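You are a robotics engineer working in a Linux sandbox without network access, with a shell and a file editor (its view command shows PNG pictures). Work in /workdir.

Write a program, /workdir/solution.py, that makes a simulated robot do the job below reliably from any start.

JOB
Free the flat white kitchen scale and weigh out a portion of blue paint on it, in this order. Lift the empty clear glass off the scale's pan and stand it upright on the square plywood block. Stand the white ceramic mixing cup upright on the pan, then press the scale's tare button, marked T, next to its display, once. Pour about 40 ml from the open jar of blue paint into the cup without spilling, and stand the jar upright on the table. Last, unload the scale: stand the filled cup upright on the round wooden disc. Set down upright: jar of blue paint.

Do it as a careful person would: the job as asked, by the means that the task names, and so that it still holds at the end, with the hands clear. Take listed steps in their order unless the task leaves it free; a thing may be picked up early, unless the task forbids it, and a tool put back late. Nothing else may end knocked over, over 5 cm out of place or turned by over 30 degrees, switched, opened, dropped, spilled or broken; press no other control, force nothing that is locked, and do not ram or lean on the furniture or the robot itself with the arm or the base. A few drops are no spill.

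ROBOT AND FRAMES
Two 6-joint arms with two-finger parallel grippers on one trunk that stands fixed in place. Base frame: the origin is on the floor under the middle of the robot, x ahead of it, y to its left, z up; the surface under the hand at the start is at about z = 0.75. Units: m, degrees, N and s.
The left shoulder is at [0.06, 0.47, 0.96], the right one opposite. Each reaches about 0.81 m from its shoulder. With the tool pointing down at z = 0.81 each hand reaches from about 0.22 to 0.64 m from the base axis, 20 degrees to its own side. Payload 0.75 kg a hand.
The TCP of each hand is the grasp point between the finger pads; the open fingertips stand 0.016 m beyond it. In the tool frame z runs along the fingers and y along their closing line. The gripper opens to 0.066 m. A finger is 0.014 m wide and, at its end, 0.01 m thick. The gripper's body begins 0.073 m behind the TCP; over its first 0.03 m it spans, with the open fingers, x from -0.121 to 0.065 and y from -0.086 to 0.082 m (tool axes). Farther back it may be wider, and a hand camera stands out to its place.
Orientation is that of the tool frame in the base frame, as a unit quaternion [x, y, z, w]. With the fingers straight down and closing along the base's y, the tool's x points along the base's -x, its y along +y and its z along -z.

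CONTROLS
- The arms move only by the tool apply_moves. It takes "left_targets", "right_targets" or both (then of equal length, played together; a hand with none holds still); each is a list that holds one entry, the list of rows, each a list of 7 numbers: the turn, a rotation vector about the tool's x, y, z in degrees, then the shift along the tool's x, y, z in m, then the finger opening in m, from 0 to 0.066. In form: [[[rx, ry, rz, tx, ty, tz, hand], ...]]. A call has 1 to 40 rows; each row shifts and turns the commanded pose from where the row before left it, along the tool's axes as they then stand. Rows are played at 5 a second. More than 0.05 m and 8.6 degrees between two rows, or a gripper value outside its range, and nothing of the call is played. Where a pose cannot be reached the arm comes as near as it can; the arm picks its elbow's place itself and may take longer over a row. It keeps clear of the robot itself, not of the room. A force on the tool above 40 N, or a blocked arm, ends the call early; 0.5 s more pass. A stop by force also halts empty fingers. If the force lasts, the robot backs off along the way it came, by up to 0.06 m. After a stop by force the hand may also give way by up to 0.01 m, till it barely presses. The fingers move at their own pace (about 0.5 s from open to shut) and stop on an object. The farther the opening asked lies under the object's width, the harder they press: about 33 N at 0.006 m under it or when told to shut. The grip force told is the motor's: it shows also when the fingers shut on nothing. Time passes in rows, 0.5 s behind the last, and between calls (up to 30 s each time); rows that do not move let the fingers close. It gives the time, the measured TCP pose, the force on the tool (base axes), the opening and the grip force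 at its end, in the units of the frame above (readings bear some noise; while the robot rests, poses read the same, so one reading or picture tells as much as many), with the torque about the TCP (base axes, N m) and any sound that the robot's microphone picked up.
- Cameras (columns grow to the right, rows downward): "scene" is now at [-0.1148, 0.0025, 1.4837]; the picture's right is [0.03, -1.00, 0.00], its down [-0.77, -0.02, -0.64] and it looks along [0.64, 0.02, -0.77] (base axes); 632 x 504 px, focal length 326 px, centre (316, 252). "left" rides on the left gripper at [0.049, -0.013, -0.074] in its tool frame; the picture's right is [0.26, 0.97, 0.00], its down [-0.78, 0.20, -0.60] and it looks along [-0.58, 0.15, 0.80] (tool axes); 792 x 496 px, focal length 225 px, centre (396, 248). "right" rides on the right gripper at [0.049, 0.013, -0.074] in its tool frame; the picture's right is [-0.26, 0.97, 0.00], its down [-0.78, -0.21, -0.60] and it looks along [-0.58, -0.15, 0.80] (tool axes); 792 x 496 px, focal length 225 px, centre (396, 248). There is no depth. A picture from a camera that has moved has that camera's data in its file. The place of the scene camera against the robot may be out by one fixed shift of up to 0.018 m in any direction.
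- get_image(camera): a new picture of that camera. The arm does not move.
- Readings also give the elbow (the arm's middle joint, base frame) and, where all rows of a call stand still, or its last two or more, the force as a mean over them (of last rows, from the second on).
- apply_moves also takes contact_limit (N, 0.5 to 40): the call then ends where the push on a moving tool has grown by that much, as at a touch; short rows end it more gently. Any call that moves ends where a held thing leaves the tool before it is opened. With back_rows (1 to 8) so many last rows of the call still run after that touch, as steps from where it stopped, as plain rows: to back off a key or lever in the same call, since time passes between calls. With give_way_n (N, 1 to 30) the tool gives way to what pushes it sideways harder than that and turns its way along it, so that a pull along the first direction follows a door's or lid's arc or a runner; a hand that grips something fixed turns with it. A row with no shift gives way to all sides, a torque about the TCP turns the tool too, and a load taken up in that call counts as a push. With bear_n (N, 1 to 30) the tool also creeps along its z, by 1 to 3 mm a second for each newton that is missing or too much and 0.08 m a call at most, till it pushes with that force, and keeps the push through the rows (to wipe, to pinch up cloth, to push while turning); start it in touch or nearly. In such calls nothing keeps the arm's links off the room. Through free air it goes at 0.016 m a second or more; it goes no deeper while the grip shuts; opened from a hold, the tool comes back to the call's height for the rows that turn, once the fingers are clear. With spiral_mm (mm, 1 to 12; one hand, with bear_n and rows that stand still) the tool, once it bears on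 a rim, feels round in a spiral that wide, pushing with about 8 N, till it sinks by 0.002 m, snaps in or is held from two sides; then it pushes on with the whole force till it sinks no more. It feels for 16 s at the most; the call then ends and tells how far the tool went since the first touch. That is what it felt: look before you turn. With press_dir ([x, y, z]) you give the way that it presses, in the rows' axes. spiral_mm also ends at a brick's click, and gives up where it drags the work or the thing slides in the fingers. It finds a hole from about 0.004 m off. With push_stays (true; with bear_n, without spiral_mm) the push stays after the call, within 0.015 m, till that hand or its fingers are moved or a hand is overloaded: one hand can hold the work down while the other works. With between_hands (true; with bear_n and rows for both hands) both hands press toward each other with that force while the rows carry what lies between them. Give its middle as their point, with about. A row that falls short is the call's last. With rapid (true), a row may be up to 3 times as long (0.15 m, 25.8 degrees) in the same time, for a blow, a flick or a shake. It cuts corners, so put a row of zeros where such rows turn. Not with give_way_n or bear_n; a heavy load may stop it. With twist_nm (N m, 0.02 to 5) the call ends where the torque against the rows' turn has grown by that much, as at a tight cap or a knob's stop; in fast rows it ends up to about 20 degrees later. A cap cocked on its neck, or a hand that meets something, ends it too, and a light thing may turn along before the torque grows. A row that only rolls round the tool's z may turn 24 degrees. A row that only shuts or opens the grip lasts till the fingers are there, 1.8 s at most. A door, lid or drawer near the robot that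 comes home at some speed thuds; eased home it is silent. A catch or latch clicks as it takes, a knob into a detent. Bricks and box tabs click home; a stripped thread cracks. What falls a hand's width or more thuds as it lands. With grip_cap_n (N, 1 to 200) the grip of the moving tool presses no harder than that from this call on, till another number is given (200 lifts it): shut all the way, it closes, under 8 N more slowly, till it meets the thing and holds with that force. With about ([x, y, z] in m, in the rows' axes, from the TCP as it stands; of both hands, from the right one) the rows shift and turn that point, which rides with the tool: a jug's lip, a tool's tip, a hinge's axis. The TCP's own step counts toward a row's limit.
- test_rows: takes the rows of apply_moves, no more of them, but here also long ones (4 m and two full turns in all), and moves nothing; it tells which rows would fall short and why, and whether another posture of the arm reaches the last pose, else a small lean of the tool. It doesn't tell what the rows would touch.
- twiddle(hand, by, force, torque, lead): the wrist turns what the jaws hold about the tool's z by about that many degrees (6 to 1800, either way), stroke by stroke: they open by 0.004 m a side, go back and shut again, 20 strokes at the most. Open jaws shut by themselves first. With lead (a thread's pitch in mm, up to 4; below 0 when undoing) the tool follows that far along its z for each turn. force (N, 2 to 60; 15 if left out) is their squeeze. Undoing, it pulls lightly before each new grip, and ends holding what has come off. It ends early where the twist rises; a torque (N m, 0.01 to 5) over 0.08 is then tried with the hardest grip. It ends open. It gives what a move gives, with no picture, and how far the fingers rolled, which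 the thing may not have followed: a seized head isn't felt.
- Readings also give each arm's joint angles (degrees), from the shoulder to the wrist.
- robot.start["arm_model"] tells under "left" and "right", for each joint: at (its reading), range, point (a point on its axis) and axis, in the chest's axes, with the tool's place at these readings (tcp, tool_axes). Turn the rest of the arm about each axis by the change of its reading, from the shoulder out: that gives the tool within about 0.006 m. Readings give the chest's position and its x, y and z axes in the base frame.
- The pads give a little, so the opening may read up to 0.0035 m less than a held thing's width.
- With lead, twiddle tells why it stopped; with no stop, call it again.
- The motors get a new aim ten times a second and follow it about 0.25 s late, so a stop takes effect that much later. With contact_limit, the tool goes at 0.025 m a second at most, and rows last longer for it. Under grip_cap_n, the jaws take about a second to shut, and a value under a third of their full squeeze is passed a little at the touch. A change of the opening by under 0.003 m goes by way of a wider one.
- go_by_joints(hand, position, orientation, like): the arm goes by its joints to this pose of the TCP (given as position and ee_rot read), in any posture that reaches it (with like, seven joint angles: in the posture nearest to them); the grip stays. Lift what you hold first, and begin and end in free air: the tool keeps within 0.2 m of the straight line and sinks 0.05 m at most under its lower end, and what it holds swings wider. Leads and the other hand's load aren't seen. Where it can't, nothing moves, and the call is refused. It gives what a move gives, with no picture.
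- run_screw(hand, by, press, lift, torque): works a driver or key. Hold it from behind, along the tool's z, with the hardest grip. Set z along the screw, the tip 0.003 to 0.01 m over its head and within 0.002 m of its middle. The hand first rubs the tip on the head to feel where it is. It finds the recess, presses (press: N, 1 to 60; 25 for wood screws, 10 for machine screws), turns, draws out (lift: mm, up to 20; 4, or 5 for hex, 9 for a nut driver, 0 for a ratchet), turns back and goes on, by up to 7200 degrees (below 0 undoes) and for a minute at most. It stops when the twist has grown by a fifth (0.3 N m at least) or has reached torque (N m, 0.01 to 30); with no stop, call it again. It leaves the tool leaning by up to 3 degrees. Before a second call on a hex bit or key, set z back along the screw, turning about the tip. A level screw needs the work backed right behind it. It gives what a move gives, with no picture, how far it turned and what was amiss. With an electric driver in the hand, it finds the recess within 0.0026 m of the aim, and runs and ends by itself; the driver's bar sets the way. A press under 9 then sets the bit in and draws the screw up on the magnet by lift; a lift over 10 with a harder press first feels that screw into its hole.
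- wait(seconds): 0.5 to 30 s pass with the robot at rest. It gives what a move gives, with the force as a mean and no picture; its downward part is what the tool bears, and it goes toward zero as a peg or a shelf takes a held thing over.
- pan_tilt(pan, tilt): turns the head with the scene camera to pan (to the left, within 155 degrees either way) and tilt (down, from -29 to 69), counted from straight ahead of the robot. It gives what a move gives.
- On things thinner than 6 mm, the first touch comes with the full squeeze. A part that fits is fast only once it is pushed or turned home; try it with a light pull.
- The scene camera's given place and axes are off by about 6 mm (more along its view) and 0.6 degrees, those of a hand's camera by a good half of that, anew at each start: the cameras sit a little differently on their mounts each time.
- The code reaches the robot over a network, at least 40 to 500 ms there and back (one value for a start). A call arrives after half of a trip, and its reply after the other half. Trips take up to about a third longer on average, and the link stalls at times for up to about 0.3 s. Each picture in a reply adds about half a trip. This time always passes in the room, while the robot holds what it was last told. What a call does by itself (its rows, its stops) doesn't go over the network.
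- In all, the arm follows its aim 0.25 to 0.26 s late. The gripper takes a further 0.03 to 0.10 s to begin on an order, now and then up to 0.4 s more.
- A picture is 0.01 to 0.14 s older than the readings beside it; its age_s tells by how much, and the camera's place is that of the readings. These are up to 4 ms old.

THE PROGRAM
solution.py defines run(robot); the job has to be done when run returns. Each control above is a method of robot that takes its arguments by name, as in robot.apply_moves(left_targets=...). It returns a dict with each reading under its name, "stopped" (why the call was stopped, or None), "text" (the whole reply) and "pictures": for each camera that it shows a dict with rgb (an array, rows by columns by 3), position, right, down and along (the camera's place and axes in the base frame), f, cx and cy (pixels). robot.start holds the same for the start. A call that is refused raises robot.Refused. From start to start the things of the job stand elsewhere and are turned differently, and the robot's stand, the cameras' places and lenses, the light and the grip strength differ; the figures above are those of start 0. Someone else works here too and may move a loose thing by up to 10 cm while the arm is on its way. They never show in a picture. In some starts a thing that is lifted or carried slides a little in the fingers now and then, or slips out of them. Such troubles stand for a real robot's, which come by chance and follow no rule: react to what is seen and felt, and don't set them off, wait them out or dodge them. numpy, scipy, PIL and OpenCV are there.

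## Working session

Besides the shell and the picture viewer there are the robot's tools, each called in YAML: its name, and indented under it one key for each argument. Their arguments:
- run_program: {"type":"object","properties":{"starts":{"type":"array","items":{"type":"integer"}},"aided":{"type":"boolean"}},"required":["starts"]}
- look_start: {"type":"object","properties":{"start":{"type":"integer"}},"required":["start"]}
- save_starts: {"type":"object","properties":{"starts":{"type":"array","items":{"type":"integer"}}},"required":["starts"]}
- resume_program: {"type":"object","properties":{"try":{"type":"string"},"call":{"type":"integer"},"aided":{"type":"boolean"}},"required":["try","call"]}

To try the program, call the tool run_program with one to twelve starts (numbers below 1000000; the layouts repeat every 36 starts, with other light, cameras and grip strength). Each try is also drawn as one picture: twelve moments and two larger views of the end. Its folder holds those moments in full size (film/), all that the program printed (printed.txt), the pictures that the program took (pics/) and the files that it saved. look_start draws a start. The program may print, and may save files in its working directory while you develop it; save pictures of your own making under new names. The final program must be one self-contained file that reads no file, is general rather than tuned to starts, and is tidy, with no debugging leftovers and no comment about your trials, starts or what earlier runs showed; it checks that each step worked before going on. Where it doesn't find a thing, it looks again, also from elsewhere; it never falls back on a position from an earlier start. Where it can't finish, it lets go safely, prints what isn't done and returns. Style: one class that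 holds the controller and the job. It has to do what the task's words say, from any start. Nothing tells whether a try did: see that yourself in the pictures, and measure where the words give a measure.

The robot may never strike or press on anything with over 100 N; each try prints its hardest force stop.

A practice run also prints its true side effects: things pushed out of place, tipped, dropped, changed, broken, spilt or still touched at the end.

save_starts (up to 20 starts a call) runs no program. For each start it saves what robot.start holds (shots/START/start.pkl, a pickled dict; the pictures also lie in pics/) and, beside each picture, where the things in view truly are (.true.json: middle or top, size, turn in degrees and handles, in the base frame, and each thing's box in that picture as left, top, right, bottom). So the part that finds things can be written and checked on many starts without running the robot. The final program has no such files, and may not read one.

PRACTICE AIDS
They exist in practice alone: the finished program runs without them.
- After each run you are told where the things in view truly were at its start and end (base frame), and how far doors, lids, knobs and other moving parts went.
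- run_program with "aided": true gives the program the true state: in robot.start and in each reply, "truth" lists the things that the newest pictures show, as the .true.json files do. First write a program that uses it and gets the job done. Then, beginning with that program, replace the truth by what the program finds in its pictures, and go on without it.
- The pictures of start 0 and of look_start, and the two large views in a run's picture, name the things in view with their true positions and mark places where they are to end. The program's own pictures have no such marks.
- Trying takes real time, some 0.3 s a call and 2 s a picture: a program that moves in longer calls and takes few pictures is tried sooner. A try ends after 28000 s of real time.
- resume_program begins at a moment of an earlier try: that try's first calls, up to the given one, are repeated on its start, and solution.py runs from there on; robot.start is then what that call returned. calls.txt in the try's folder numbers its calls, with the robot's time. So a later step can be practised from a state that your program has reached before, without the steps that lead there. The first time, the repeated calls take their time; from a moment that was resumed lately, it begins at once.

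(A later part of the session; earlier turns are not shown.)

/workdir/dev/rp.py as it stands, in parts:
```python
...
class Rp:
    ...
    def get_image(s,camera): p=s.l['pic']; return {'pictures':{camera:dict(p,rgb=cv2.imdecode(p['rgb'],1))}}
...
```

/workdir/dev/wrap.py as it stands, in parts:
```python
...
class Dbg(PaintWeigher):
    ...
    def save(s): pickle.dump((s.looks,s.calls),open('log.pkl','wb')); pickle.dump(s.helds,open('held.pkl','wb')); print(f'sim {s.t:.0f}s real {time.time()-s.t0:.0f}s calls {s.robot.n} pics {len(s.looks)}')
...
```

```bash
cd /workdir; sed -n 800,1190p job.py
```

```text
        if cost < 3.3 or (self.held and cost < np.inf):
            return routes[0][1]
        for spot in self.vacant(name, grid((0.28, 0.50), (-0.16, 0.13), 0.03)):
            via = self.stances(name, spot)
            cost, grip = carry(here, via)
            routes.append((cost + carry(via, there)[0] + 0.8, (grip, here[grip][1], spot, via[grip][1])))
        cost, route = min(routes, key=lambda option: option[0])
        if cost == np.inf:
            raise RuntimeError(f"no hand can carry the {name} where it is to go")
        return route

    def pouring(self, heading, lean, tilt):
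        """The pose that holds the jar's lip over the cup at a tilt, with its wall clear of the cup's rim."""
        radius, height, angle = MOUTH["jar"], SHAPE["jar"][3], np.radians(max(tilt, 1))
        lip = self.place("cup", SHAPE["cup"][3] * UP) + 0.002 * turn(2, heading)[:, 0]
        lip[2] += 0.014 + max(0.0, min(height * np.cos(angle), (SHAPE["cup"][2] + 0.002) / np.tan(angle)))
        lip_from_tcp = turn(2, heading) @ turn(1, tilt) @ [radius, 0, height - GRIP["jar"]["height"]]
        return lip - lip_from_tcp, attitude(heading, lean - tilt)

    def pouring_stances(self):
        """For each grip of the left hand, the cost and heading of its best way to pour into the cup."""
        return {("left", lean, 1): min(
            (self.strain("left", [self.pouring(heading, lean, tilt) for tilt in TILTS])
             + 0.004 * abs(heading) + 0.012 * (45 - lean), heading) for heading in range(-20, 31, 10))
            for lean in LEANS if lean >= 20}

    def display_posts(self, avoided):
        """Poses from which the right hand sees the display from several sides, clear of some points, best first."""
        corners, posts = self.place("scale", DISPLAY + rectangle(*DISPLAY_HALF, 2)[0]), {}
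        lens = self.lens["right"]
        for heading, lean, azimuth, slant, distance in product(
                range(-15, 91, 15), (0, 12, 24, 36), (-130, -110, -90, -70), (25, 35, 45), (0.20, 0.24, 0.29)):
            axes = attitude(heading, lean)
            eye = corners.mean(axis=0) + distance * turn(2, azimuth) @ turn(1, slant) @ UP
            pose = eye - axes @ lens["position"], axes
            pixels = project(lens, (corners - pose[0]) @ axes)
            if (np.abs(pixels - [396, 98]) < [300, 68]).all() and pose[0][2] > 0.875 and self.leeway("right", pose) > 5:
                points = self.gripper(pose, OPEN)
                if cdist(points, avoided).min() > 0.04 and self.clearance(points) > 0.035:
                    cost = distance / np.sqrt(np.cos(np.radians(slant))) - 1e-4 * self.leeway("right", pose)
                    if cost < posts.get((azimuth, slant), (np.inf,))[0]:
                        posts[azimuth, slant] = cost, pose
        return [pose for _, pose in sorted(posts.values(), key=lambda post: post[0])]

    # ---- Skills ----

    def visit(self, hand, point, wanted=(), least_lean=0):
        """Looks at a point on the table with a hand's camera; returns the names of the things seen."""
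        poses = [self.lookout(hand, attitude(self.bearing(hand, point) * share, lean), point, 0.30)
                 for share in (0.5, 1.0) for lean in (0, 15, 30, 45) if lean >= least_lean]
        self.travel(hand, next((pose for pose in poses if self.leeway(hand, pose) > 8), poses[-1]))
        return self.look(hand, wanted, anywhere=True)["seen"]

    def find(self, *names):
        """Makes sure where things are: with the head, then with the hands from several places."""
        self.clear_away()
        missing = set(names) - self.look("scene", names, anywhere=True)["seen"]
        if missing and self.held:
            self.set_aside()
            return self.find(*names)
        points = [self.place(name) for name in missing if name in self.floor]
        points += [self.seat("scale")] if "scale" in self.floor else []
        for point in points + [np.array([x, y, TABLE]) for y in (0.33, -0.12) for x in (0.24, 0.37, 0.50, 0.62)]:
            if missing:
                missing -= self.visit("left" if point[1] > 0 else "right", point, missing)
        if missing:
            raise RuntimeError(f"can't find the {' or the '.join(sorted(missing))}")

    def confirm(self, hand, name, tolerance=0.02):
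        """Looks for a thing with a hand's camera, then from elsewhere. True if it is seen to have stayed put.

        The head's view is not exact enough to grasp or press by, but will do for setting down a load.
        """
        before, pose = self.place(name), self.pose(hand)
        for eye in (hand, "scene"):
            if name in self.look(eye, [name])["seen"]:
                return np.linalg.norm(self.place(name) - before) < tolerance and (eye == hand or bool(self.held))
        self.rise(hand)
        self.find(name)
        if not self.held or np.linalg.norm(self.place(name) - before) > tolerance:
            return False
        self.travel(hand, pose)
        return True

    def rise(self, hand):
        """Draws a hand back till it is above all things."""
        pose = self.pose(hand)
        if pose[0][2] < 0.89:
            self.move(hand, self.backed(pose, 0.92 - pose[0][2]))

    def pick(self, name, grip, heading):
        """Takes a thing up; False if it turns out to have been moved, or slides and is put back."""
        hand, lean, side = grip

        def target():
            return self.grasp(name, self.place(name), heading, lean, side)

        self.opening[hand] = GRIP[name]["opening"]
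        self.travel(hand, self.hover(hand, self.place(name), target()[1]))
        if not self.confirm(hand, name):
            return False
        self.settle(hand, self.backed(target(), 0.055), (0.005, 0.007))
        if not self.confirm(hand, name, 0.008):
            self.rise(hand)
            return False
        foot, pose = self.place(name), target()
        self.settle(hand, self.backed(pose, 0.044), (0.002, 0.006))
        self.move(hand, self.backed(pose, 0.02))
        self.settle(hand, pose, (0.003, 0.003))
        self.set_fingers(hand, 0.0)
        self.held = dict(name=name, hand=hand, grip=grip, foot=(foot - pose[0]) @ pose[1], axes=pose[1].T,
                         origin=foot, hover=self.hover(hand, foot, pose[1]))
        del self.floor[name]
        if not self.holds():
            raise RuntimeError(f"the fingers missed the {name}")
        self.held["pattern"] = self.wall(np.zeros(1))[0]
        for goal, pace in ((pose[0] + 0.045 * UP, pose[1]), 0.3), (self.held["hover"], 0.4):
            self.move(hand, goal, pace)
            if self.needs_new_grip():
                self.set_down(foot, heading)
                return False
        return True

    def needs_new_grip(self):
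        """Whether the held thing has slid and is to be taken anew, which is done a few times at most."""
        name = self.held["name"]
        if self.troubles[name, "slid"] >= 3 or not self.has_slid():
            return False
        print(f"The {name} has slid in the fingers and is taken anew.")
        self.troubles[name, "slid"] += 1
        return True

    def put(self, foot, heading, support=None):
        """Takes the held thing to a support or a spot of the table; False if the support has been moved."""
        name, (hand, lean, side) = self.held["name"], self.held["grip"]
        self.travel(hand, self.hover(hand, foot, self.grasp(name, foot, heading, lean, side)[1]))
        if support and not self.confirm(hand, support):
            return False
        self.set_down(self.seat(support) if support else foot, heading)
        return True

    def set_down(self, foot, heading):
        """Lowers the held thing till it stands, lets go and looks at it."""
        name, (hand, lean, side) = self.held["name"], self.held["grip"]
        self.feel_down(hand, self.grasp(name, foot, heading, lean, side), 2.0, 0.008, 0.025 * self.has_slid())
        pose = self.pose(hand)
        self.release()
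        self.move(hand, self.backed(pose, 0.045), 0.3)
        self.move(hand, self.hover(hand, foot, pose[1]))
        self.confirm(hand, name)

    def release(self):
        """Opens the fingers and notes the held thing under them."""
        held, self.held = self.held, None
        position, axes = self.pose(held["hand"])
        self.enter(held["name"], [*(position + axes @ held["foot"])[:2], 0.0])
        self.set_fingers(held["hand"], GRIP[held["name"]]["opening"])

    def inspect(self, name):
        """Makes sure that a hand's camera has seen a vessel's rim; the head can't tell if it stands upright."""
        for lean in (0, 15, 30):
            if name in self.upright:
                return
            if self.held:
                self.set_aside()
            self.visit("left" if self.place(name)[1] > 0 else "right", self.place(name), [name], lean)
        if name not in self.upright:
            raise RuntimeError(f"the {name} is not seen to stand upright")

    def stands_on(self, name, support):
        """Whether a vessel stands upright and well within a support."""
        def within():
            return np.linalg.norm(self.place(name) - self.seat(support)) < ROOM[support]

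        if name not in self.floor or not within():
            return False
        self.inspect(name)
        return within()

    def carry(self, name, goal, support=None, wanted=None):
        """Takes the next step toward a goal; True once the thing is held as wanted."""
        grip, take, spot, drop = self.plan(name, goal, wanted)
        if self.held and wanted and spot is goal:
            return True
        self.troubles[name, grip] += 1
        smooth = self.put(spot, drop, support if spot is goal else None) if self.held else self.pick(name, grip, take)
        if smooth:
            self.troubles[name, grip] -= 1
        return False

    def set_aside(self):
        """Stands the held thing on the table, where it came from if that is free."""
        name, grip, origin = self.held["name"], self.held["grip"], self.held["origin"]
        spots = self.vacant(name, grid((0.25, 0.58), (-0.25, 0.42), 0.03))
        spots = sorted(spots, key=lambda spot: np.linalg.norm(spot - origin))
        if min(self.margin(other, origin) for other in self.floor) > SHAPE[name][2] + 0.03:
            spots.insert(0, origin)
        for spot in spots:
            cost, heading = self.stances(name, spot)[grip]
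            if cost < 2.5:
                return self.put(spot, heading)
        raise RuntimeError(f"there is no free place for the {name}")

    def weight(self, hand, posts, least=0, most=199):
        """Reads the display. If glare hides it, or the reading is not as expected, it is read from other posts."""
        readings = []
        for post in [None, None, *posts[1:8], *posts[:1]]:
            if post:
                self.travel(hand, post, alone=False)
            grams = self.read_display(self.look(hand))
            if grams is not None and (least <= grams <= most or (post and grams in readings)):
                return grams
            readings.append(grams)
            self.oriented.discard(hand)
        raise RuntimeError("the scale's display can't be read")

    def back_off(self):
        """After a trouble: lets go of what is no longer held and draws both hands back."""
        if self.held and not self.holds():
            self.release()
        for hand in SHOULDER:
            self.rise(hand)

    # ---- The job ----

    def survey(self):
        """Calibrates the cameras and finds the things."""
        if not self.lens:
            for hand in SHOULDER:
                self.fit_mount(hand, self.view(hand))
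        self.reply = self.robot.pan_tilt(pan=8, tilt=52)
        self.oriented.add("scene")
        self.find(*SHAPE)
        self.visit("right", (self.place("jar") + self.place("scale", DISPLAY)) / 2)
        self.visit("left", self.place("scale"))

    def transfer(self, name, support):
        """Carries a vessel till it is seen to stand on a support."""
        for _ in range(14):
            if self.stands_on(name, support):
                return
            self.carry(name, self.seat(support), support)
        raise RuntimeError(f"the {name} does not get onto the {support}")

    def tare(self):
        """Presses the button with the shut fingertips, and again only if the scale hasn't taken it."""
        self.transfer("cup", "scale")
        hand, options = "left", []
        button = self.place("scale", BUTTON)
        for lean, offset in product(range(0, 41, 8), range(-45, 46, 15)):
            axes = attitude(self.bearing(hand, button) + offset, lean)
            poses = [(button + 0.016 * UP, axes), self.lookout(hand, axes, self.place("scale", DISPLAY), 0.18)]
            gap = self.clearance(self.gripper(poses[0], 0.0), ignore=["scale"])
            options.append((self.strain(hand, poses, gap) + 0.01 * lean + 0.004 * abs(offset), poses[1]))
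        posts = [post for cost, post in sorted(options, key=lambda option: option[0]) if cost < np.inf][::4]
        if not posts:
            raise RuntimeError("the tare button is out of reach")
        post, self.opening[hand] = posts[0], OPEN
        self.travel(hand, post)
        if not self.confirm(hand, "scale"):
            raise RuntimeError("the scale has been moved")
        if not self.pressed or self.weight(hand, posts) > 1:
            tips = np.array([[0.009, 0.0, 0.016], [-0.0014, 0.0, 0.016]]) @ post[1].T
            tip = np.r_[tips[:, :2].mean(axis=0), tips[:, 2].min()]
            self.settle(hand, (button - tip + 0.05 * UP, post[1]), (0.005, 0.007))
            if not self.confirm(hand, "scale"):
                raise RuntimeError("the scale has been moved")
            self.set_fingers(hand, 0.0)
            self.pressed = True
            self.feel_down(hand, (self.place("scale", BUTTON) - tip, post[1]), 4.5, 0.010)
            self.lift_off(hand)
            self.opening[hand] = OPEN
            self.move(hand, post)
            if self.weight(hand, posts) > 1:
                raise RuntimeError("the scale does not show zero")

    def bring_jar(self):
        """Brings the jar over the cup, well held in the left hand; returns the heading and lean to pour with."""
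        for _ in range(12):
            if not self.stands_on("cup", "scale"):
                if self.held and self.held["name"] == "jar":
                    self.set_aside()
                self.transfer("cup", "scale")
            stances = self.pouring_stances()
            if not self.carry("jar", self.place("cup"), wanted=stances):
                continue
            lean, heading = self.held["grip"][1], stances[self.held["grip"]][1]
            self.travel("left", self.hover("left", self.place("cup", 0.04 * UP), attitude(heading, lean)))
            if self.confirm("left", "cup") and "cup" in self.upright:
                if not self.needs_new_grip():
                    return heading, lean
                self.set_aside()
        raise RuntimeError("the jar does not get over the cup")

    def pour(self):
        """Tips the jar a little at a time while the right hand's camera reads the display."""
        if self.poured >= PORTION_G - 5:
            return
        heading, lean = self.bring_jar()
        sweep = np.vstack([self.body("left", self.pouring(heading, lean, angle)) for angle in TILTS])
        posts, tilt = self.display_posts(sweep), 0.0
        if not posts:
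            raise RuntimeError("the display can't be watched")

        def hold(angle, lift, pace):
            position, axes = self.pouring(heading, lean, angle)
            self.move("left", (position + lift * UP, axes), pace)

        def weigh():
            self.poured = self.weight("right", posts, self.poured - 1, self.poured + 25)

        hold(0.0, 0.015, 0.5)
        self.opening["right"] = OPEN
        self.travel("right", posts[0], alone=False)
        weigh()
        try:
            while self.poured < PORTION_G - 4.5:
                tilt += 20.0 if tilt < 30 else np.clip((PORTION_G - self.poured - 3) / 8, 0.7, 3.0)
                if tilt > 95:
                    raise RuntimeError("the jar is empty")
                hold(tilt, 0.0, 0.6)
                if tilt > 30:
                    weigh()
        finally:
            for back in np.linspace(tilt, 0, 4)[1:]:
                hold(back, 0.015, 0.8)
        weigh()
        if self.poured < PORTION_G - 5:
            raise RuntimeError("the portion is short")

    def stand_jar(self):
        """Stands the jar on the table and makes sure that it is upright."""
        if self.held:
            self.park("right")
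            self.look("scene")
            self.set_aside()
        self.find("jar")
        self.inspect("jar")

    def check(self):
        """With the hands clear, makes sure that the vessels stand where they are to end."""
        self.find("glass", "cup", "jar", "block", "disc")
        self.transfer("glass", "block")
        self.transfer("cup", "disc")
        self.clear_away()

    def attempt(self, words, step):
        """Does a step, and after a trouble looks at the table anew and tries again; True once it is done."""
        for again in range(6):
            try:
                if again:
                    self.back_off()
                    self.find(*self.floor)
                step()
                return True
            except (RuntimeError, self.robot.Refused) as trouble:
                print(f"Trouble ({words}): {trouble}")
        return False

    def give_up(self):
        """Leaves nothing in the hands and takes them clear."""
        self.back_off()
        if self.held:
            self.set_aside()
        self.clear_away()

    def run(self):
        """Does the steps in their order and tells how far it got."""
        steps = [("find the things", self.survey),
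                 ("stand the glass on the block", lambda: self.transfer("glass", "block")),
                 ("stand the cup on the pan", lambda: self.transfer("cup", "scale")),
                 ("tare the scale", self.tare),
                 ("pour the paint", self.pour),
                 ("stand the jar on the table", self.stand_jar),
                 ("stand the cup on the disc", lambda: self.transfer("cup", "disc")),
                 ("check the result", self.check)]
        while steps and self.attempt(*steps[0]):
            steps.pop(0)
        if steps:
            self.attempt("let go", self.give_up)
            print("Not done: " + "; ".join(words for words, _ in steps))
        else:
            print(f"Done, with {self.poured} g of paint in the cup.")


def run(robot):
    PaintWeigher(robot).run()
```

View /tmp/ends.png

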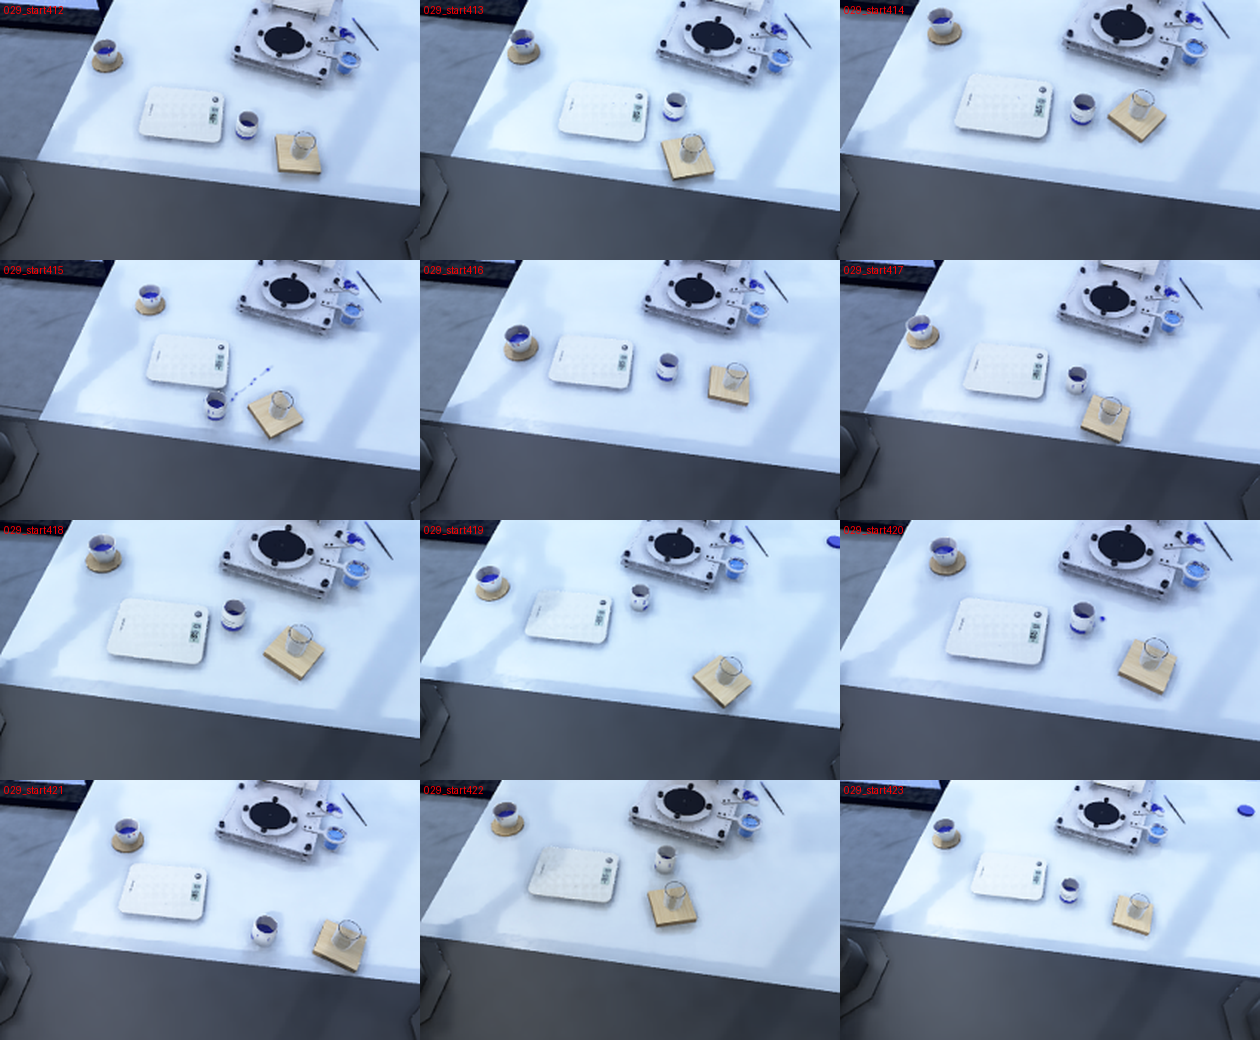

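```bash
cd /workdir; ls runs/029_start415/pics | grep png | sed -n 1,400p | tr '\n' ' '; cat dev/pm.py; ls runs/029_start415; python3 dev/pm.py 029_start415 140 245
```

```text
000_left.png 000_right.png 000_scene.png 001_left.png 002_right.png 007_scene.png 010_right.png 015_left.png 017_left.png 020_left.png 026_left.png 028_left.png 031_left.png 034_left.png 035_left.png 050_left.png 053_left.png 055_left.png 061_left.png 064_left.png 066_left.png 069_left.png 070_scene.png 071_left.png 084_left.png 086_left.png 089_left.png 106_left.png 110_right.png 113_right.png 119_right.png 121_right.png 124_right.png 126_right.png 140_right.png 144_left.png 146_left.png 151_left.png 153_left.png 158_scene.png 160_left.png 162_left.png 168_left.png 170_left.png 172_left.png 176_left.png 177_left.png 180_right.png 184_right.png 186_right.png 188_right.png 190_right.png 192_right.png 194_right.png 196_right.png 198_right.png 201_right.png 203_right.png 205_right.png 207_right.png 209_right.png 213_right.png 216_scene.png 219_left.png 241_left.png 243_scene.png 245_left.png 247_left.png 253_left.png 255_left.png 258_left.png 260_left.png 261_left.png 275_left.png 277_scene.png import sys,glob
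from PIL import Image, ImageDraw
run,a,b=sys.argv[1],int(sys.argv[2]),int(sys.argv[3]); cols=int(sys.argv[4]) if len(sys.argv)>4 else 3
ps=[p for p in sorted(glob.glob(f'/workdir/runs/{run}/pics/*.png')) if a<=int(p.split('/')[-1][:3])<=b]
W=1260//cols; H=int(W*496/792)
im=Image.new('RGB',(W*cols,H*((len(ps)+cols-1)//cols)))
for i,p in enumerate(ps):
    x=Image.open(p).convert('RGB')
    if 'scene' in p: x=x.crop((120,110,520,360))
    x=x.resize((W,H),Image.LANCZOS)
    ImageDraw.Draw(x).text((4,4),p.split('/')[-1],fill=(255,0,0))
    im.paste(x,((i%cols)*W,(i//cols)*H))
im.save('/tmp/m.png')
calls.txt
film
film.png
pics
printed.txt
solution.py
```

View /tmp/m.png

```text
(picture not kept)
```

```bash
cd /workdir; cat > dev/probe_drop.py <<'E'
def run(robot):
    r = robot.start
    print({k: r[k] for k in ("left_position","left_ee_rot","left_ft_force","left_width","left_grasp_force","stopped") if k in r})
    p = robot.get_image(camera="scene")
    for t in p.get("truth", []):
        print(t)
    p = robot.get_image(camera="left")
    for t in p.get("truth", []):
        if "jar" in str(t): print(t)
    r = robot.apply_moves(left_targets=[[[0,0,0,0,0,0,0.066]]*2])
    print(r["text"])
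    p = robot.get_image(camera="left")
    for t in p.get("truth", []):
        if "jar" in str(t): print(t)
E
cp dev/probe_drop.py solution.py; sed -n 118,146p runs/029_start415/calls.txt
```

```text
118 246.4 s get_image
119 249.7 s apply_moves
120 250.0 s get_image
121 252.0 s apply_moves
122 253.6 s apply_moves
123 255.0 s apply_moves
124 256.4 s apply_moves
125 256.7 s get_image
126 259.1 s apply_moves
127 259.4 s get_image
128 262.7 s apply_moves
129 264.3 s apply_moves
130 271.5 s apply_moves
131 271.8 s get_image
132 280.2 s apply_moves
133 280.5 s get_image
134 283.8 s apply_moves
135 284.0 s get_image
136 286.1 s apply_moves
137 287.5 s apply_moves
138 288.9 s apply_moves
139 290.3 s apply_moves
140 290.6 s get_image
141 293.0 s apply_moves
142 293.2 s get_image
143 296.3 s apply_moves
144 296.6 s get_image
145 305.8 s apply_moves
146 307.7 s apply_moves
```

resume_program:
  try: "029_start415"
  call: 203
  aided: true

```text
start 415: the program ran to its end; ended at 397 s after 4 calls; force stops 0; side effects: none; picture: runs/030_start415/film.png
truly, at the start (base frame, m): spare rinse glass middle [0.45, 0.118, 0.797], turned -90.0 degrees; plywood block middle [0.311, -0.138, 0.759], turned 125.0 degrees; mixing cup middle [0.366, 0.34, 0.776], turned -176.0 degrees; kitchen scale pan top [0.45, 0.118, 0.768], turned 0.0 degrees; jar of blue paint middle [0.45, -0.134, 0.781], turned -69.0 degrees; white table top [0.669, -0.462, 0.75], turned -90.0 degrees; wooden disc middle [0.667, 0.265, 0.754], turned -35.0 degrees; kitchen scale middle [0.45, 0.1, 0.759], turned 0.0 degrees; black turntable middle [0.736, -0.182, 0.813], turned to -0.0 degrees (shut 0.0, open 360.0)
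truly, at the end (base frame, m): spare rinse glass middle [0.313, -0.145, 0.797], turned -163.0 degrees; plywood block middle [0.311, -0.138, 0.759], turned 125.0 degrees; mixing cup middle [0.451, 0.119, 0.794], turned -172.0 degrees; kitchen scale tare button middle [0.505, 0.014, 0.769], slid to -0.0 (shut 0.0, open 0.002); jar of blue paint middle [0.308, -0.011, 0.781], turned 13.0 degrees; white table top [0.669, -0.462, 0.75], turned -90.0 degrees; wooden disc middle [0.667, 0.265, 0.754], turned -35.0 degrees; kitchen scale middle [0.45, 0.1, 0.759], turned 0.0 degrees
truly, parts that move: black turntable turns from 0 (shut) to 360 (open) degrees: -0 at the start, -0 to -0 on the way, -0 at the end; kitchen scale tare button slides from 0 (shut) to 2 (open) mm: -0 at the start, -0 to -0 on the way, -0 at the end
{'left_position': [0.2955, 0.0021, 0.7877], 'left_ee_rot': [0.646, 0.663, -0.253, 0.283], 'left_ft_force': [-4.9, 9.1, 11.5], 'left_width': 0.0509, 'left_grasp_force': 30.0, 'stopped': None}
{'name': 'spare rinse glass', 'centre': [0.313, -0.145, 0.797], 'size': [0.05, 0.049, 0.058], 'yaw': -163.0, 'tilt': 0, 'foot_top_z': [0.768, 0.826]}
{'name': 'plywood block', 'centre': [0.311, -0.138, 0.759], 'size': [0.1, 0.1, 0.018], 'yaw': 125.0, 'tilt': 0, 'foot_top_z': [0.75, 0.768]}
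{'name': 'mixing cup', 'centre': [0.451, 0.119, 0.794], 'size': [0.074, 0.072, 0.053], 'yaw': -172.0, 'tilt': 0, 'foot_top_z': [0.768, 0.821]}
{'name': 'kitchen scale pan', 'top': [0.45, 0.118, 0.768], 'size': [0.146, 0.14], 'yaw': 0.0}
{'name': 'jar of blue paint', 'centre': [0.307, -0.011, 0.781], 'size': [0.055, 0.055, 0.062], 'yaw': 13.0, 'tilt': 0, 'foot_top_z': [0.75, 0.812]}
{'name': 'white table', 'top': [0.669, -0.462, 0.75], 'size': [1.789, 0.874], 'yaw': -90.0}
{'name': 'wooden disc', 'centre': [0.667, 0.265, 0.754], 'size': [0.1, 0.1, 0.009], 'yaw': -35.0, 'tilt': 0, 'foot_top_z': [0.75, 0.759]}
{'name': 'kitchen scale', 'centre': [0.45, 0.1, 0.759], 'size': [0.17, 0.22, 0.018], 'yaw': 0.0, 'tilt': 0, 'foot_top_z': [0.75, 0.768]}
{'name': 'jar of blue paint', 'centre': [0.307, -0.011, 0.781], 'size': [0.055, 0.055, 0.062], 'yaw': 13.0, 'tilt': 0, 'foot_top_z': [0.75, 0.812]}
time_s: 396.4
left_position: [0.2938, 0.0027, 0.7829]
left_ee_rot: [0.649, 0.66, -0.253, 0.28]
left_ft_force: [-3.3, 3.5, 5.5]
left_mean force: [-3.51, 4.4, 7.03]
left_moment: [0.25, -0.23, 0.15]
left_width: 0.0658
left_grasp_force: 0.0
left_joint angles: [55.5, 35.6, 0.0, 108.7, 100.4, 21.6, -127.1]
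left_elbow: [0.1873, 0.2891, 1.1679]
right_position: [0.3014, -0.4922, 1.0212]
right_ee_rot: [0.093, 0.994, 0.05, 0.012]
right_ft_force: [4.0, -1.7, -0.1]
right_mean force: [3.59, -0.59, -0.65]
right_moment: [0.04, -0.09, 0.03]
right_width: 0.0661
right_grasp_force: 0.0
right_joint angles: [-10.0, -22.3, 0.0, 120.0, 5.9, 81.5, -0.3]
right_elbow: [0.0026, -0.4604, 1.2579]
left joints allow a turn about the tool's z of: [50.0, -240.0]
chest position: [-0.0001, 0.0001, 0.9599]
chest axes: [[1.0, 0.0, 0.0], [0.0, 1.0, 0.0], [0.0, 0.0, 1.0]]
head pan, tilt: [8.1, 52.0]
{'name': 'jar of blue paint', 'centre': [0.308, -0.011, 0.781], 'size': [0.055, 0.055, 0.062], 'yaw': 13.0, 'tilt': 0, 'foot_top_z': [0.75, 0.812]}
```

```bash
cd /workdir; tail -5 runs/029_start415/calls.txt; cat > dev/probe_look.py <<'E'
def run(robot):
    r = robot.start
    print({k: r[k] for k in ("left_position","left_ee_rot","left_ft_force","left_width","stopped") if k in r})
    for cam in ("scene", "left"):
        p = robot.get_image(camera=cam)
        for t in p.get("truth", []):
            if "jar" in str(t): print(t)
E
cp dev/probe_look.py solution.py
```

```text
237 462.8 s apply_moves
238 465.0 s apply_moves
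239 465.3 s get_image
240 470.8 s apply_moves
241 471.1 s get_image
```

resume_program:
  try: "029_start415"
  call: 206
  aided: true

```text
start 415: the program ran to its end; ended at 401 s after 2 calls; force stops 0; side effects: none; picture: runs/031_start415/film.png
truly, at the start (base frame, m): spare rinse glass middle [0.45, 0.118, 0.797], turned -90.0 degrees; plywood block middle [0.311, -0.138, 0.759], turned 125.0 degrees; mixing cup middle [0.366, 0.34, 0.776], turned -176.0 degrees; kitchen scale pan top [0.45, 0.118, 0.768], turned 0.0 degrees; jar of blue paint middle [0.45, -0.134, 0.781], turned -69.0 degrees; white table top [0.669, -0.462, 0.75], turned -90.0 degrees; wooden disc middle [0.667, 0.265, 0.754], turned -35.0 degrees; kitchen scale middle [0.45, 0.1, 0.759], turned 0.0 degrees; black turntable middle [0.736, -0.182, 0.813], turned to -0.0 degrees (shut 0.0, open 360.0)
truly, at the end (base frame, m): spare rinse glass middle [0.313, -0.145, 0.797], turned -163.0 degrees; plywood block middle [0.311, -0.138, 0.759], turned 125.0 degrees; mixing cup middle [0.451, 0.119, 0.794], turned -172.0 degrees; kitchen scale pan top [0.45, 0.118, 0.768], turned 0.0 degrees; kitchen scale tare button middle [0.505, 0.014, 0.769], slid to -0.0 (shut 0.0, open 0.002); jar of blue paint middle [0.307, -0.011, 0.781], turned 13.0 degrees; white table top [0.669, -0.462, 0.75], turned -90.0 degrees; wooden disc middle [0.667, 0.265, 0.754], turned -35.0 degrees; kitchen scale middle [0.45, 0.1, 0.759], turned 0.0 degrees
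truly, parts that move: black turntable turns from 0 (shut) to 360 (open) degrees: -0 at the start, -0 to -0 on the way, -0 at the end; kitchen scale tare button slides from 0 (shut) to 2 (open) mm: -0 at the start, -0 to -0 on the way, -0 at the end
{'left_position': [0.2878, 0.0695, 0.9013], 'left_ee_rot': [0.646, 0.661, -0.252, 0.287], 'left_ft_force': [7.7, -11.5, -6.0], 'left_width': 0.0657, 'stopped': None}
{'name': 'jar of blue paint', 'centre': [0.307, -0.011, 0.781], 'size': [0.055, 0.055, 0.062], 'yaw': 13.0, 'tilt': 0, 'foot_top_z': [0.75, 0.812]}
{'name': 'jar of blue paint', 'centre': [0.307, -0.011, 0.781], 'size': [0.055, 0.055, 0.062], 'yaw': 13.0, 'tilt': 0, 'foot_top_z': [0.75, 0.812]}
```

resume_program:
  try: "029_start415"
  call: 241
  aided: true

```text
start 415: the program ran to its end; ended at 466 s after 2 calls; force stops 0; side effects: none; picture: runs/032_start415/film.png
truly, at the start (base frame, m): spare rinse glass middle [0.45, 0.118, 0.797], turned -90.0 degrees; plywood block middle [0.311, -0.138, 0.759], turned 125.0 degrees; mixing cup middle [0.366, 0.34, 0.776], turned -176.0 degrees; kitchen scale pan top [0.45, 0.118, 0.768], turned 0.0 degrees; jar of blue paint middle [0.45, -0.134, 0.781], turned -69.0 degrees; white table top [0.669, -0.462, 0.75], turned -90.0 degrees; wooden disc middle [0.667, 0.265, 0.754], turned -35.0 degrees; kitchen scale middle [0.45, 0.1, 0.759], turned 0.0 degrees; black turntable middle [0.736, -0.182, 0.813], turned to -0.0 degrees (shut 0.0, open 360.0)
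truly, at the end (base frame, m): spare rinse glass middle [0.313, -0.145, 0.797], turned -163.0 degrees; plywood block middle [0.311, -0.138, 0.759], turned 125.0 degrees; mixing cup middle [0.665, 0.273, 0.785], turned -178.0 degrees; kitchen scale pan top [0.45, 0.118, 0.768], turned 0.0 degrees; jar of blue paint middle [0.307, -0.011, 0.781], turned 13.0 degrees; white table top [0.669, -0.462, 0.75], turned -90.0 degrees; wooden disc middle [0.672, 0.264, 0.754], turned -36.0 degrees
truly, parts that move: black turntable turns from 0 (shut) to 360 (open) degrees: -0 at the start, -0 to -0 on the way, -0 at the end; kitchen scale tare button slides from 0 (shut) to 2 (open) mm: -0 at the start, -0 to -0 on the way, -0 at the end
{'left_position': [0.2764, 0.5583, 1.0217], 'left_ee_rot': [-0.164, 0.986, 0.018, 0.001], 'left_ft_force': [11.8, 2.9, 3.3], 'left_width': 0.0354, 'stopped': None}
{'name': 'jar of blue paint', 'centre': [0.307, -0.011, 0.781], 'size': [0.055, 0.055, 0.062], 'yaw': 13.0, 'tilt': 0, 'foot_top_z': [0.75, 0.812]}
{'name': 'jar of blue paint', 'centre': [0.307, -0.011, 0.781], 'size': [0.055, 0.055, 0.062], 'yaw': 13.0, 'tilt': 0, 'foot_top_z': [0.75, 0.812]}
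```

```bash
cd /workdir; ls runs/032_start415 runs/032_start415/pics runs/032_start415/film; python3 - <<'E'
from PIL import Image
import glob
a=sorted(glob.glob('/workdir/runs/032_start415/pics/*scene.png'))[-1]
b='/workdir/runs/029_start415/pics/277_scene.png'
im=Image.new('RGB',(1260,500))
for i,p in enumerate((b,a)):
    im.paste(Image.open(p).convert('RGB').crop((200,170,450,370)).resize((625,500),Image.LANCZOS),(i*630,0))
im.save('/tmp/c.png')
E
```

```text
runs/032_start415:
calls.txt
film
film.png
pics
printed.txt
solution.py

runs/032_start415/film:
00_393s.png
01_416s.png
02_416s.png
03_439s.png
04_439s.png
05_465s.png
06_465s.png
07_465s.png
08_465s.png
09_466s.png
10_466s.png
11_466s.png

runs/032_start415/pics:
281_scene.json
281_scene.png
282_scene.json
282_scene.png
283_left.json
283_left.png
```

View /tmp/c.png

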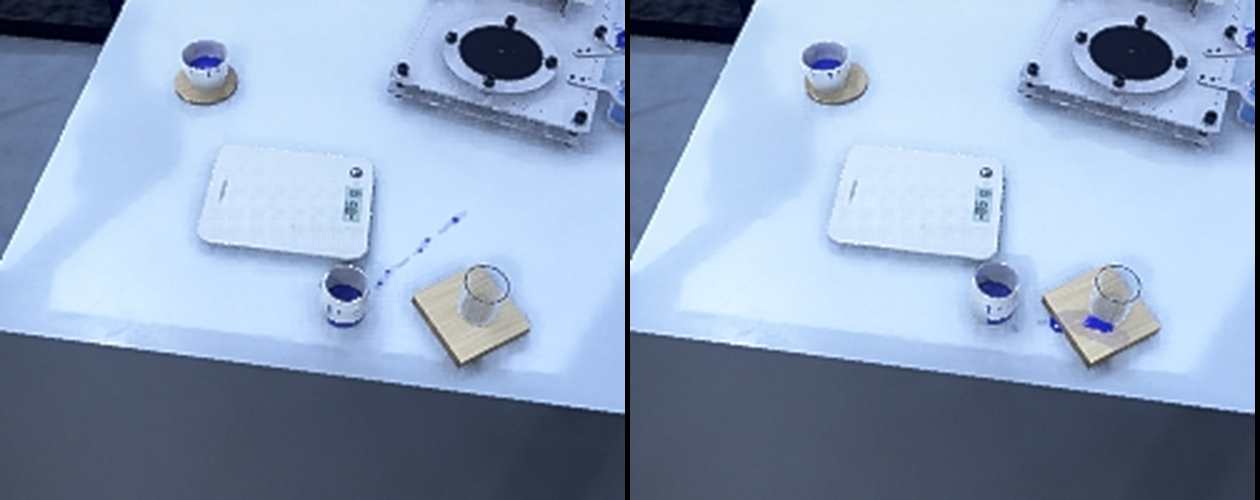

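```bash
cd /workdir; cp job.py solution.py; grep -l "left the tool\|left the fingers" runs/*/printed.txt | while read f; do echo "== $f"; cat $f | cut -c1-170 | grep -i "left the" ; done
```

```text
== runs/017_start116/printed.txt
Trouble (stand the cup on the pan): the left hand was stopped (stopped in row 10 (left hand): the held thing left the tool; the commanded pose is now the measured one)
== runs/019_start207/printed.txt
Trouble (pour the paint): the left hand was stopped (stopped in row 9 (left hand): the held thing left the tool; the commanded pose is now the measured one)
== runs/021_start232/printed.txt
Trouble (pour the paint): the left hand was stopped (stopped in row 10 (left hand): the held thing left the tool; the commanded pose is now the measured one)
== runs/027_start309/printed.txt
Trouble (pour the paint): the left hand was stopped (stopped in row 9 (left hand): the held thing left the tool; the commanded pose is now the measured one)
== runs/028_start411/printed.txt
Trouble (stand the cup on the disc): the left hand was stopped (stopped in row 8 (left hand): the held thing left the tool; the commanded pose is now the measured one)
== runs/029_start413/printed.txt
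Trouble (pour the paint): the left hand was stopped (stopped in row 10 (left hand): the held thing left the tool; the commanded pose is now the measured one)
== runs/029_start415/printed.txt
Trouble (pour the paint): the left hand was stopped (stopped in row 10 (left hand): the held thing left the tool; the commanded pose is now the measured one)
== runs/029_start420/printed.txt
Trouble (pour the paint): the left hand was stopped (stopped in row 9 (left hand): the held thing left the tool; the commanded pose is now the measured one)
```

```bash
cd /workdir; cat dev/sol_wrap.py; cat dev/wrap.py | head -120; cat dev/lg.sh; cp dev/sol_wrap.py solution.py
```

```text
import sys; sys.path.insert(0,'/workdir/dev')
from wrap import run
import sys,time,pickle,copy,traceback; sys.path[:0]=['/workdir','/workdir/dev']
import numpy as np, job
from job import *
np.set_printoptions(precision=1,suppress=True,linewidth=220)
NM={'kitchen scale':'scale','plywood block':'block','wooden disc':'disc','jar of blue paint':'jar','spare rinse glass':'glass','mixing cup':'cup'}
KEEP=('state','covariance','floor','upright','held','mount','lens','oriented','command','opening','parked','pressed','poured','reply')
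FAKE=False
class Rob:
    def __init__(s,r,j): s.r=r; s.j=j; s.start=r.start; s.Refused=r.Refused; s.n=0
    def __getattr__(s,name):
        f=getattr(s.r,name)
        def g(**k):
            r=f(**k); s.n+=1; s.j.called(name,k,r); return r
        return g
class Dbg(PaintWeigher):
    def __init__(s,robot):
        s.f=open('mylog.txt','w'); s.T={}; s.looks=[]; s.calls=[]; s.depth=0; s.helds=[]; s.rng=np.random.default_rng(int(abs(robot.start['left_position'][0])*1e4)); s.t0=time.time(); s.t=0
        super().__init__(Rob(robot,s)); s.truth(robot.start)
    def say(s,*a): print(f'{s.robot.n:3d} {s.t:5.0f}',' '*s.depth,*a,file=s.f,flush=True)
    def truth(s,r):
        for t in r.get('truth',[]):
            n=NM.get(t['name'])
            if n:
                c=np.array(t['centre']); o=s.T.get(n)
                if o is not None and (np.abs(c-o[0]).max()>0.0015 or abs(t['tilt']-o[1])>1) and not(s.held and s.held['name']==n): s.say('   TRUE',n,'moved',(c-o[0])*1000,'tilt',t['tilt'])
                s.T[n]=(c,t['tilt'],t['yaw'])
            if 'button' in t['name'] and t['now']>0.0003: s.say('   TRUE button',t['now'])
    def called(s,name,k,r):
        s.t=r.get('time_s',s.t); s.truth(r)
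        if name=='apply_moves':
            h='left' if 'left_targets' in k else 'right'; p=np.array(r[h+'_position']); R=Rotation.from_quat(r[h+'_ee_rot']).as_matrix(); c=s.command[h]; x=''
            if s.held and s.held['name'] in s.T and s.held['hand']==h:
                tp,tR=s.corrected(h,(p,R),s.state); n=s.held['name']; x=f"{n} off {(s.T[n][0]-tp-tR@(s.held['foot']+s.held['axes']@UP*SHAPE[n][3]/2))*1000} tilt {s.T[n][1]}"
            s.say('  mv',h[0],len(k[h+'_targets'][0]),p*1000,'lag',(p-c[0])*1000,'F',np.array(r[h+'_ft_force']),'w',round(r[h+'_width']*1000,1),x,r['stopped'] or '',r.get('sound','') or '')
            s.calls.append((s.robot.n,h,c,{a:b for a,b in r.items() if a not in('pictures','truth')}))
    def look(s,eye,wanted=(),anywhere=False):
        snap=copy.deepcopy({k:getattr(s,k) for k in KEEP if k!='reply'}); snap['reply']={k:v for k,v in s.reply.items() if k not in('pictures','arm_model')}
        old={n:s.place(n) for n in s.floor}; v=super().look(eye,wanted,anywhere)
        s.looks.append(dict(n=s.robot.n,eye=eye,wanted=set(wanted),anywhere=anywhere,snap=snap,pic=s.pic,T=dict(s.T),post=(s.state.copy(),dict(s.floor)),seen=v['seen']))
        e=' '.join(f"{n}{(s.place(n)-old.get(n,s.place(n)))[:2]*1000}"+(f"e{(s.place(n)-s.T[n][0])[:2]*1000}" if n in s.T else '') for n in SHAPE if n in v['seen'])
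        s.say('look',eye,e,'q',s.state[s.at[eye+' joints']] if eye!='scene' else ''); return v
    def prepare(s,name,picture):
        s.pic=dict(picture,rgb=cv2.imencode('.png',picture['rgb'])[1]); return super().prepare(name,picture)
    def view(s,name):
        v=super().view(name)
        if s.held and s.held['hand']==name:
            n=s.held['name']; tp,tR=s.pose(name); off=(s.T[n][0]-tp-tR@(s.held['foot']+s.held['axes']@UP*SHAPE[n][3]/2)) if n in s.T else None
            snap=copy.deepcopy({k:getattr(s,k) for k in KEEP if k!='reply'}); snap['reply']={k:v for k,v in s.reply.items() if k not in('pictures','arm_model')}
            first=not s.held.get('dev'); s.held['dev']=1; s.helds.append(dict(n=s.robot.n,eye=name,snap=snap,pic=s.pic,off=off,first=first))
            if first and FAKE:
                d=s.rng.choice([0,0,.006,.010,.014,.018])*(0.7 if n=='cup' else 1)
                if d:
                    h,s.held=s.held,None; s.say('FAKE slide',d); s.set_fingers(name,GRIP[n]['opening']); s.settle(name,(tp+d*UP,tR),(.002,.002)); s.set_fingers(name,0.0); s.held=h
        return v
    def lift_off(s,hand):
        cv2.imwrite('press.png',s.robot.get_image(camera=hand)['pictures'][hand]['rgb'][90:270,310:490,::-1]); super().lift_off(hand)
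    def has_slid(s): r=super().has_slid(); r and s.say('SLID',s.helds[-1]['off']); return r
    def read_display(s,v): g=super().read_display(v); s.say('DISPLAY',g); return g
    def save(s): pickle.dump((s.looks,s.calls),open('log.pkl','wb')); pickle.dump(s.helds,open('held.pkl','wb')); print(f'sim {s.t:.0f}s real {time.time()-s.t0:.0f}s calls {s.robot.n} pics {len(s.looks)}')
def wrap(n):
    f=getattr(PaintWeigher,n)
    def g(s,*a,**k):
        s.say(n,*[x if not isinstance(x,np.ndarray) else x*1000 for x in a if isinstance(x,(str,int,float,np.ndarray)) or n=='pick']); s.depth+=1
        try: return f(s,*a,**k)
        except RuntimeError as e: s.say('RAISE',e); raise
        finally: s.depth-=1
    setattr(Dbg,n,g)
for n in 'pick put set_down inspect find feel_down release tare pour set_aside back_off check park visit'.split(): wrap(n)
def run(robot):
    j=Dbg(robot)
    try: j.run()
    except Exception: traceback.print_exc(limit=-3); j.say(traceback.format_exc())
    finally: j.save()
#!/bin/bash
# lg.sh RUN from to : compact log
awk -v a=$2 -v b=$3 '$1>=a && $1<=b' $(ls -d /workdir/runs/$1* | head -1)/mylog.txt | grep -v " park " | sed 's/  */ /g; s/\[ /[/g' | cut -c1-${4:-150}
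```

run_program:
  starts: [415,415,415]
  aided: true

```text
start 415: the program ran to its end; ended at 436 s after 224 calls; force stops 0; side effects: none; picture: runs/033_start415/film.png
truly, at the start (base frame, m): spare rinse glass middle [0.45, 0.118, 0.797], turned -90.0 degrees; plywood block middle [0.311, -0.138, 0.759], turned 125.0 degrees; mixing cup middle [0.366, 0.34, 0.776], turned -176.0 degrees; kitchen scale pan top [0.45, 0.118, 0.768], turned 0.0 degrees; jar of blue paint middle [0.45, -0.134, 0.781], turned -69.0 degrees; white table top [0.669, -0.462, 0.75], turned -90.0 degrees; wooden disc middle [0.667, 0.265, 0.754], turned -35.0 degrees; kitchen scale middle [0.45, 0.1, 0.759], turned 0.0 degrees; black turntable middle [0.736, -0.182, 0.813], turned to -0.0 degrees (shut 0.0, open 360.0)
truly, at the end (base frame, m): spare rinse glass middle [0.312, -0.142, 0.797], turned -91.0 degrees; plywood block middle [0.311, -0.139, 0.759], turned 125.0 degrees; mixing cup middle [0.677, 0.269, 0.785], turned -117.0 degrees; kitchen scale pan top [0.45, 0.118, 0.768], turned 0.0 degrees; kitchen scale tare button middle [0.505, 0.014, 0.769], slid to -0.0 (shut 0.0, open 0.002); jar of blue paint middle [0.282, -0.001, 0.781], turned -20.0 degrees; white table top [0.669, -0.462, 0.75], turned -90.0 degrees; wooden disc middle [0.673, 0.263, 0.754], turned -35.0 degrees
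truly, parts that move: black turntable turns from 0 (shut) to 360 (open) degrees: -0 at the start, -0 to -0 on the way, -0 at the end; kitchen scale tare button slides from 0 (shut) to 2 (open) mm: -0 at the start, -0 to 2 on the way, -0 at the end
Done, with 53 g of paint in the cup.
sim 435s real 456s calls 224 pics 44
```

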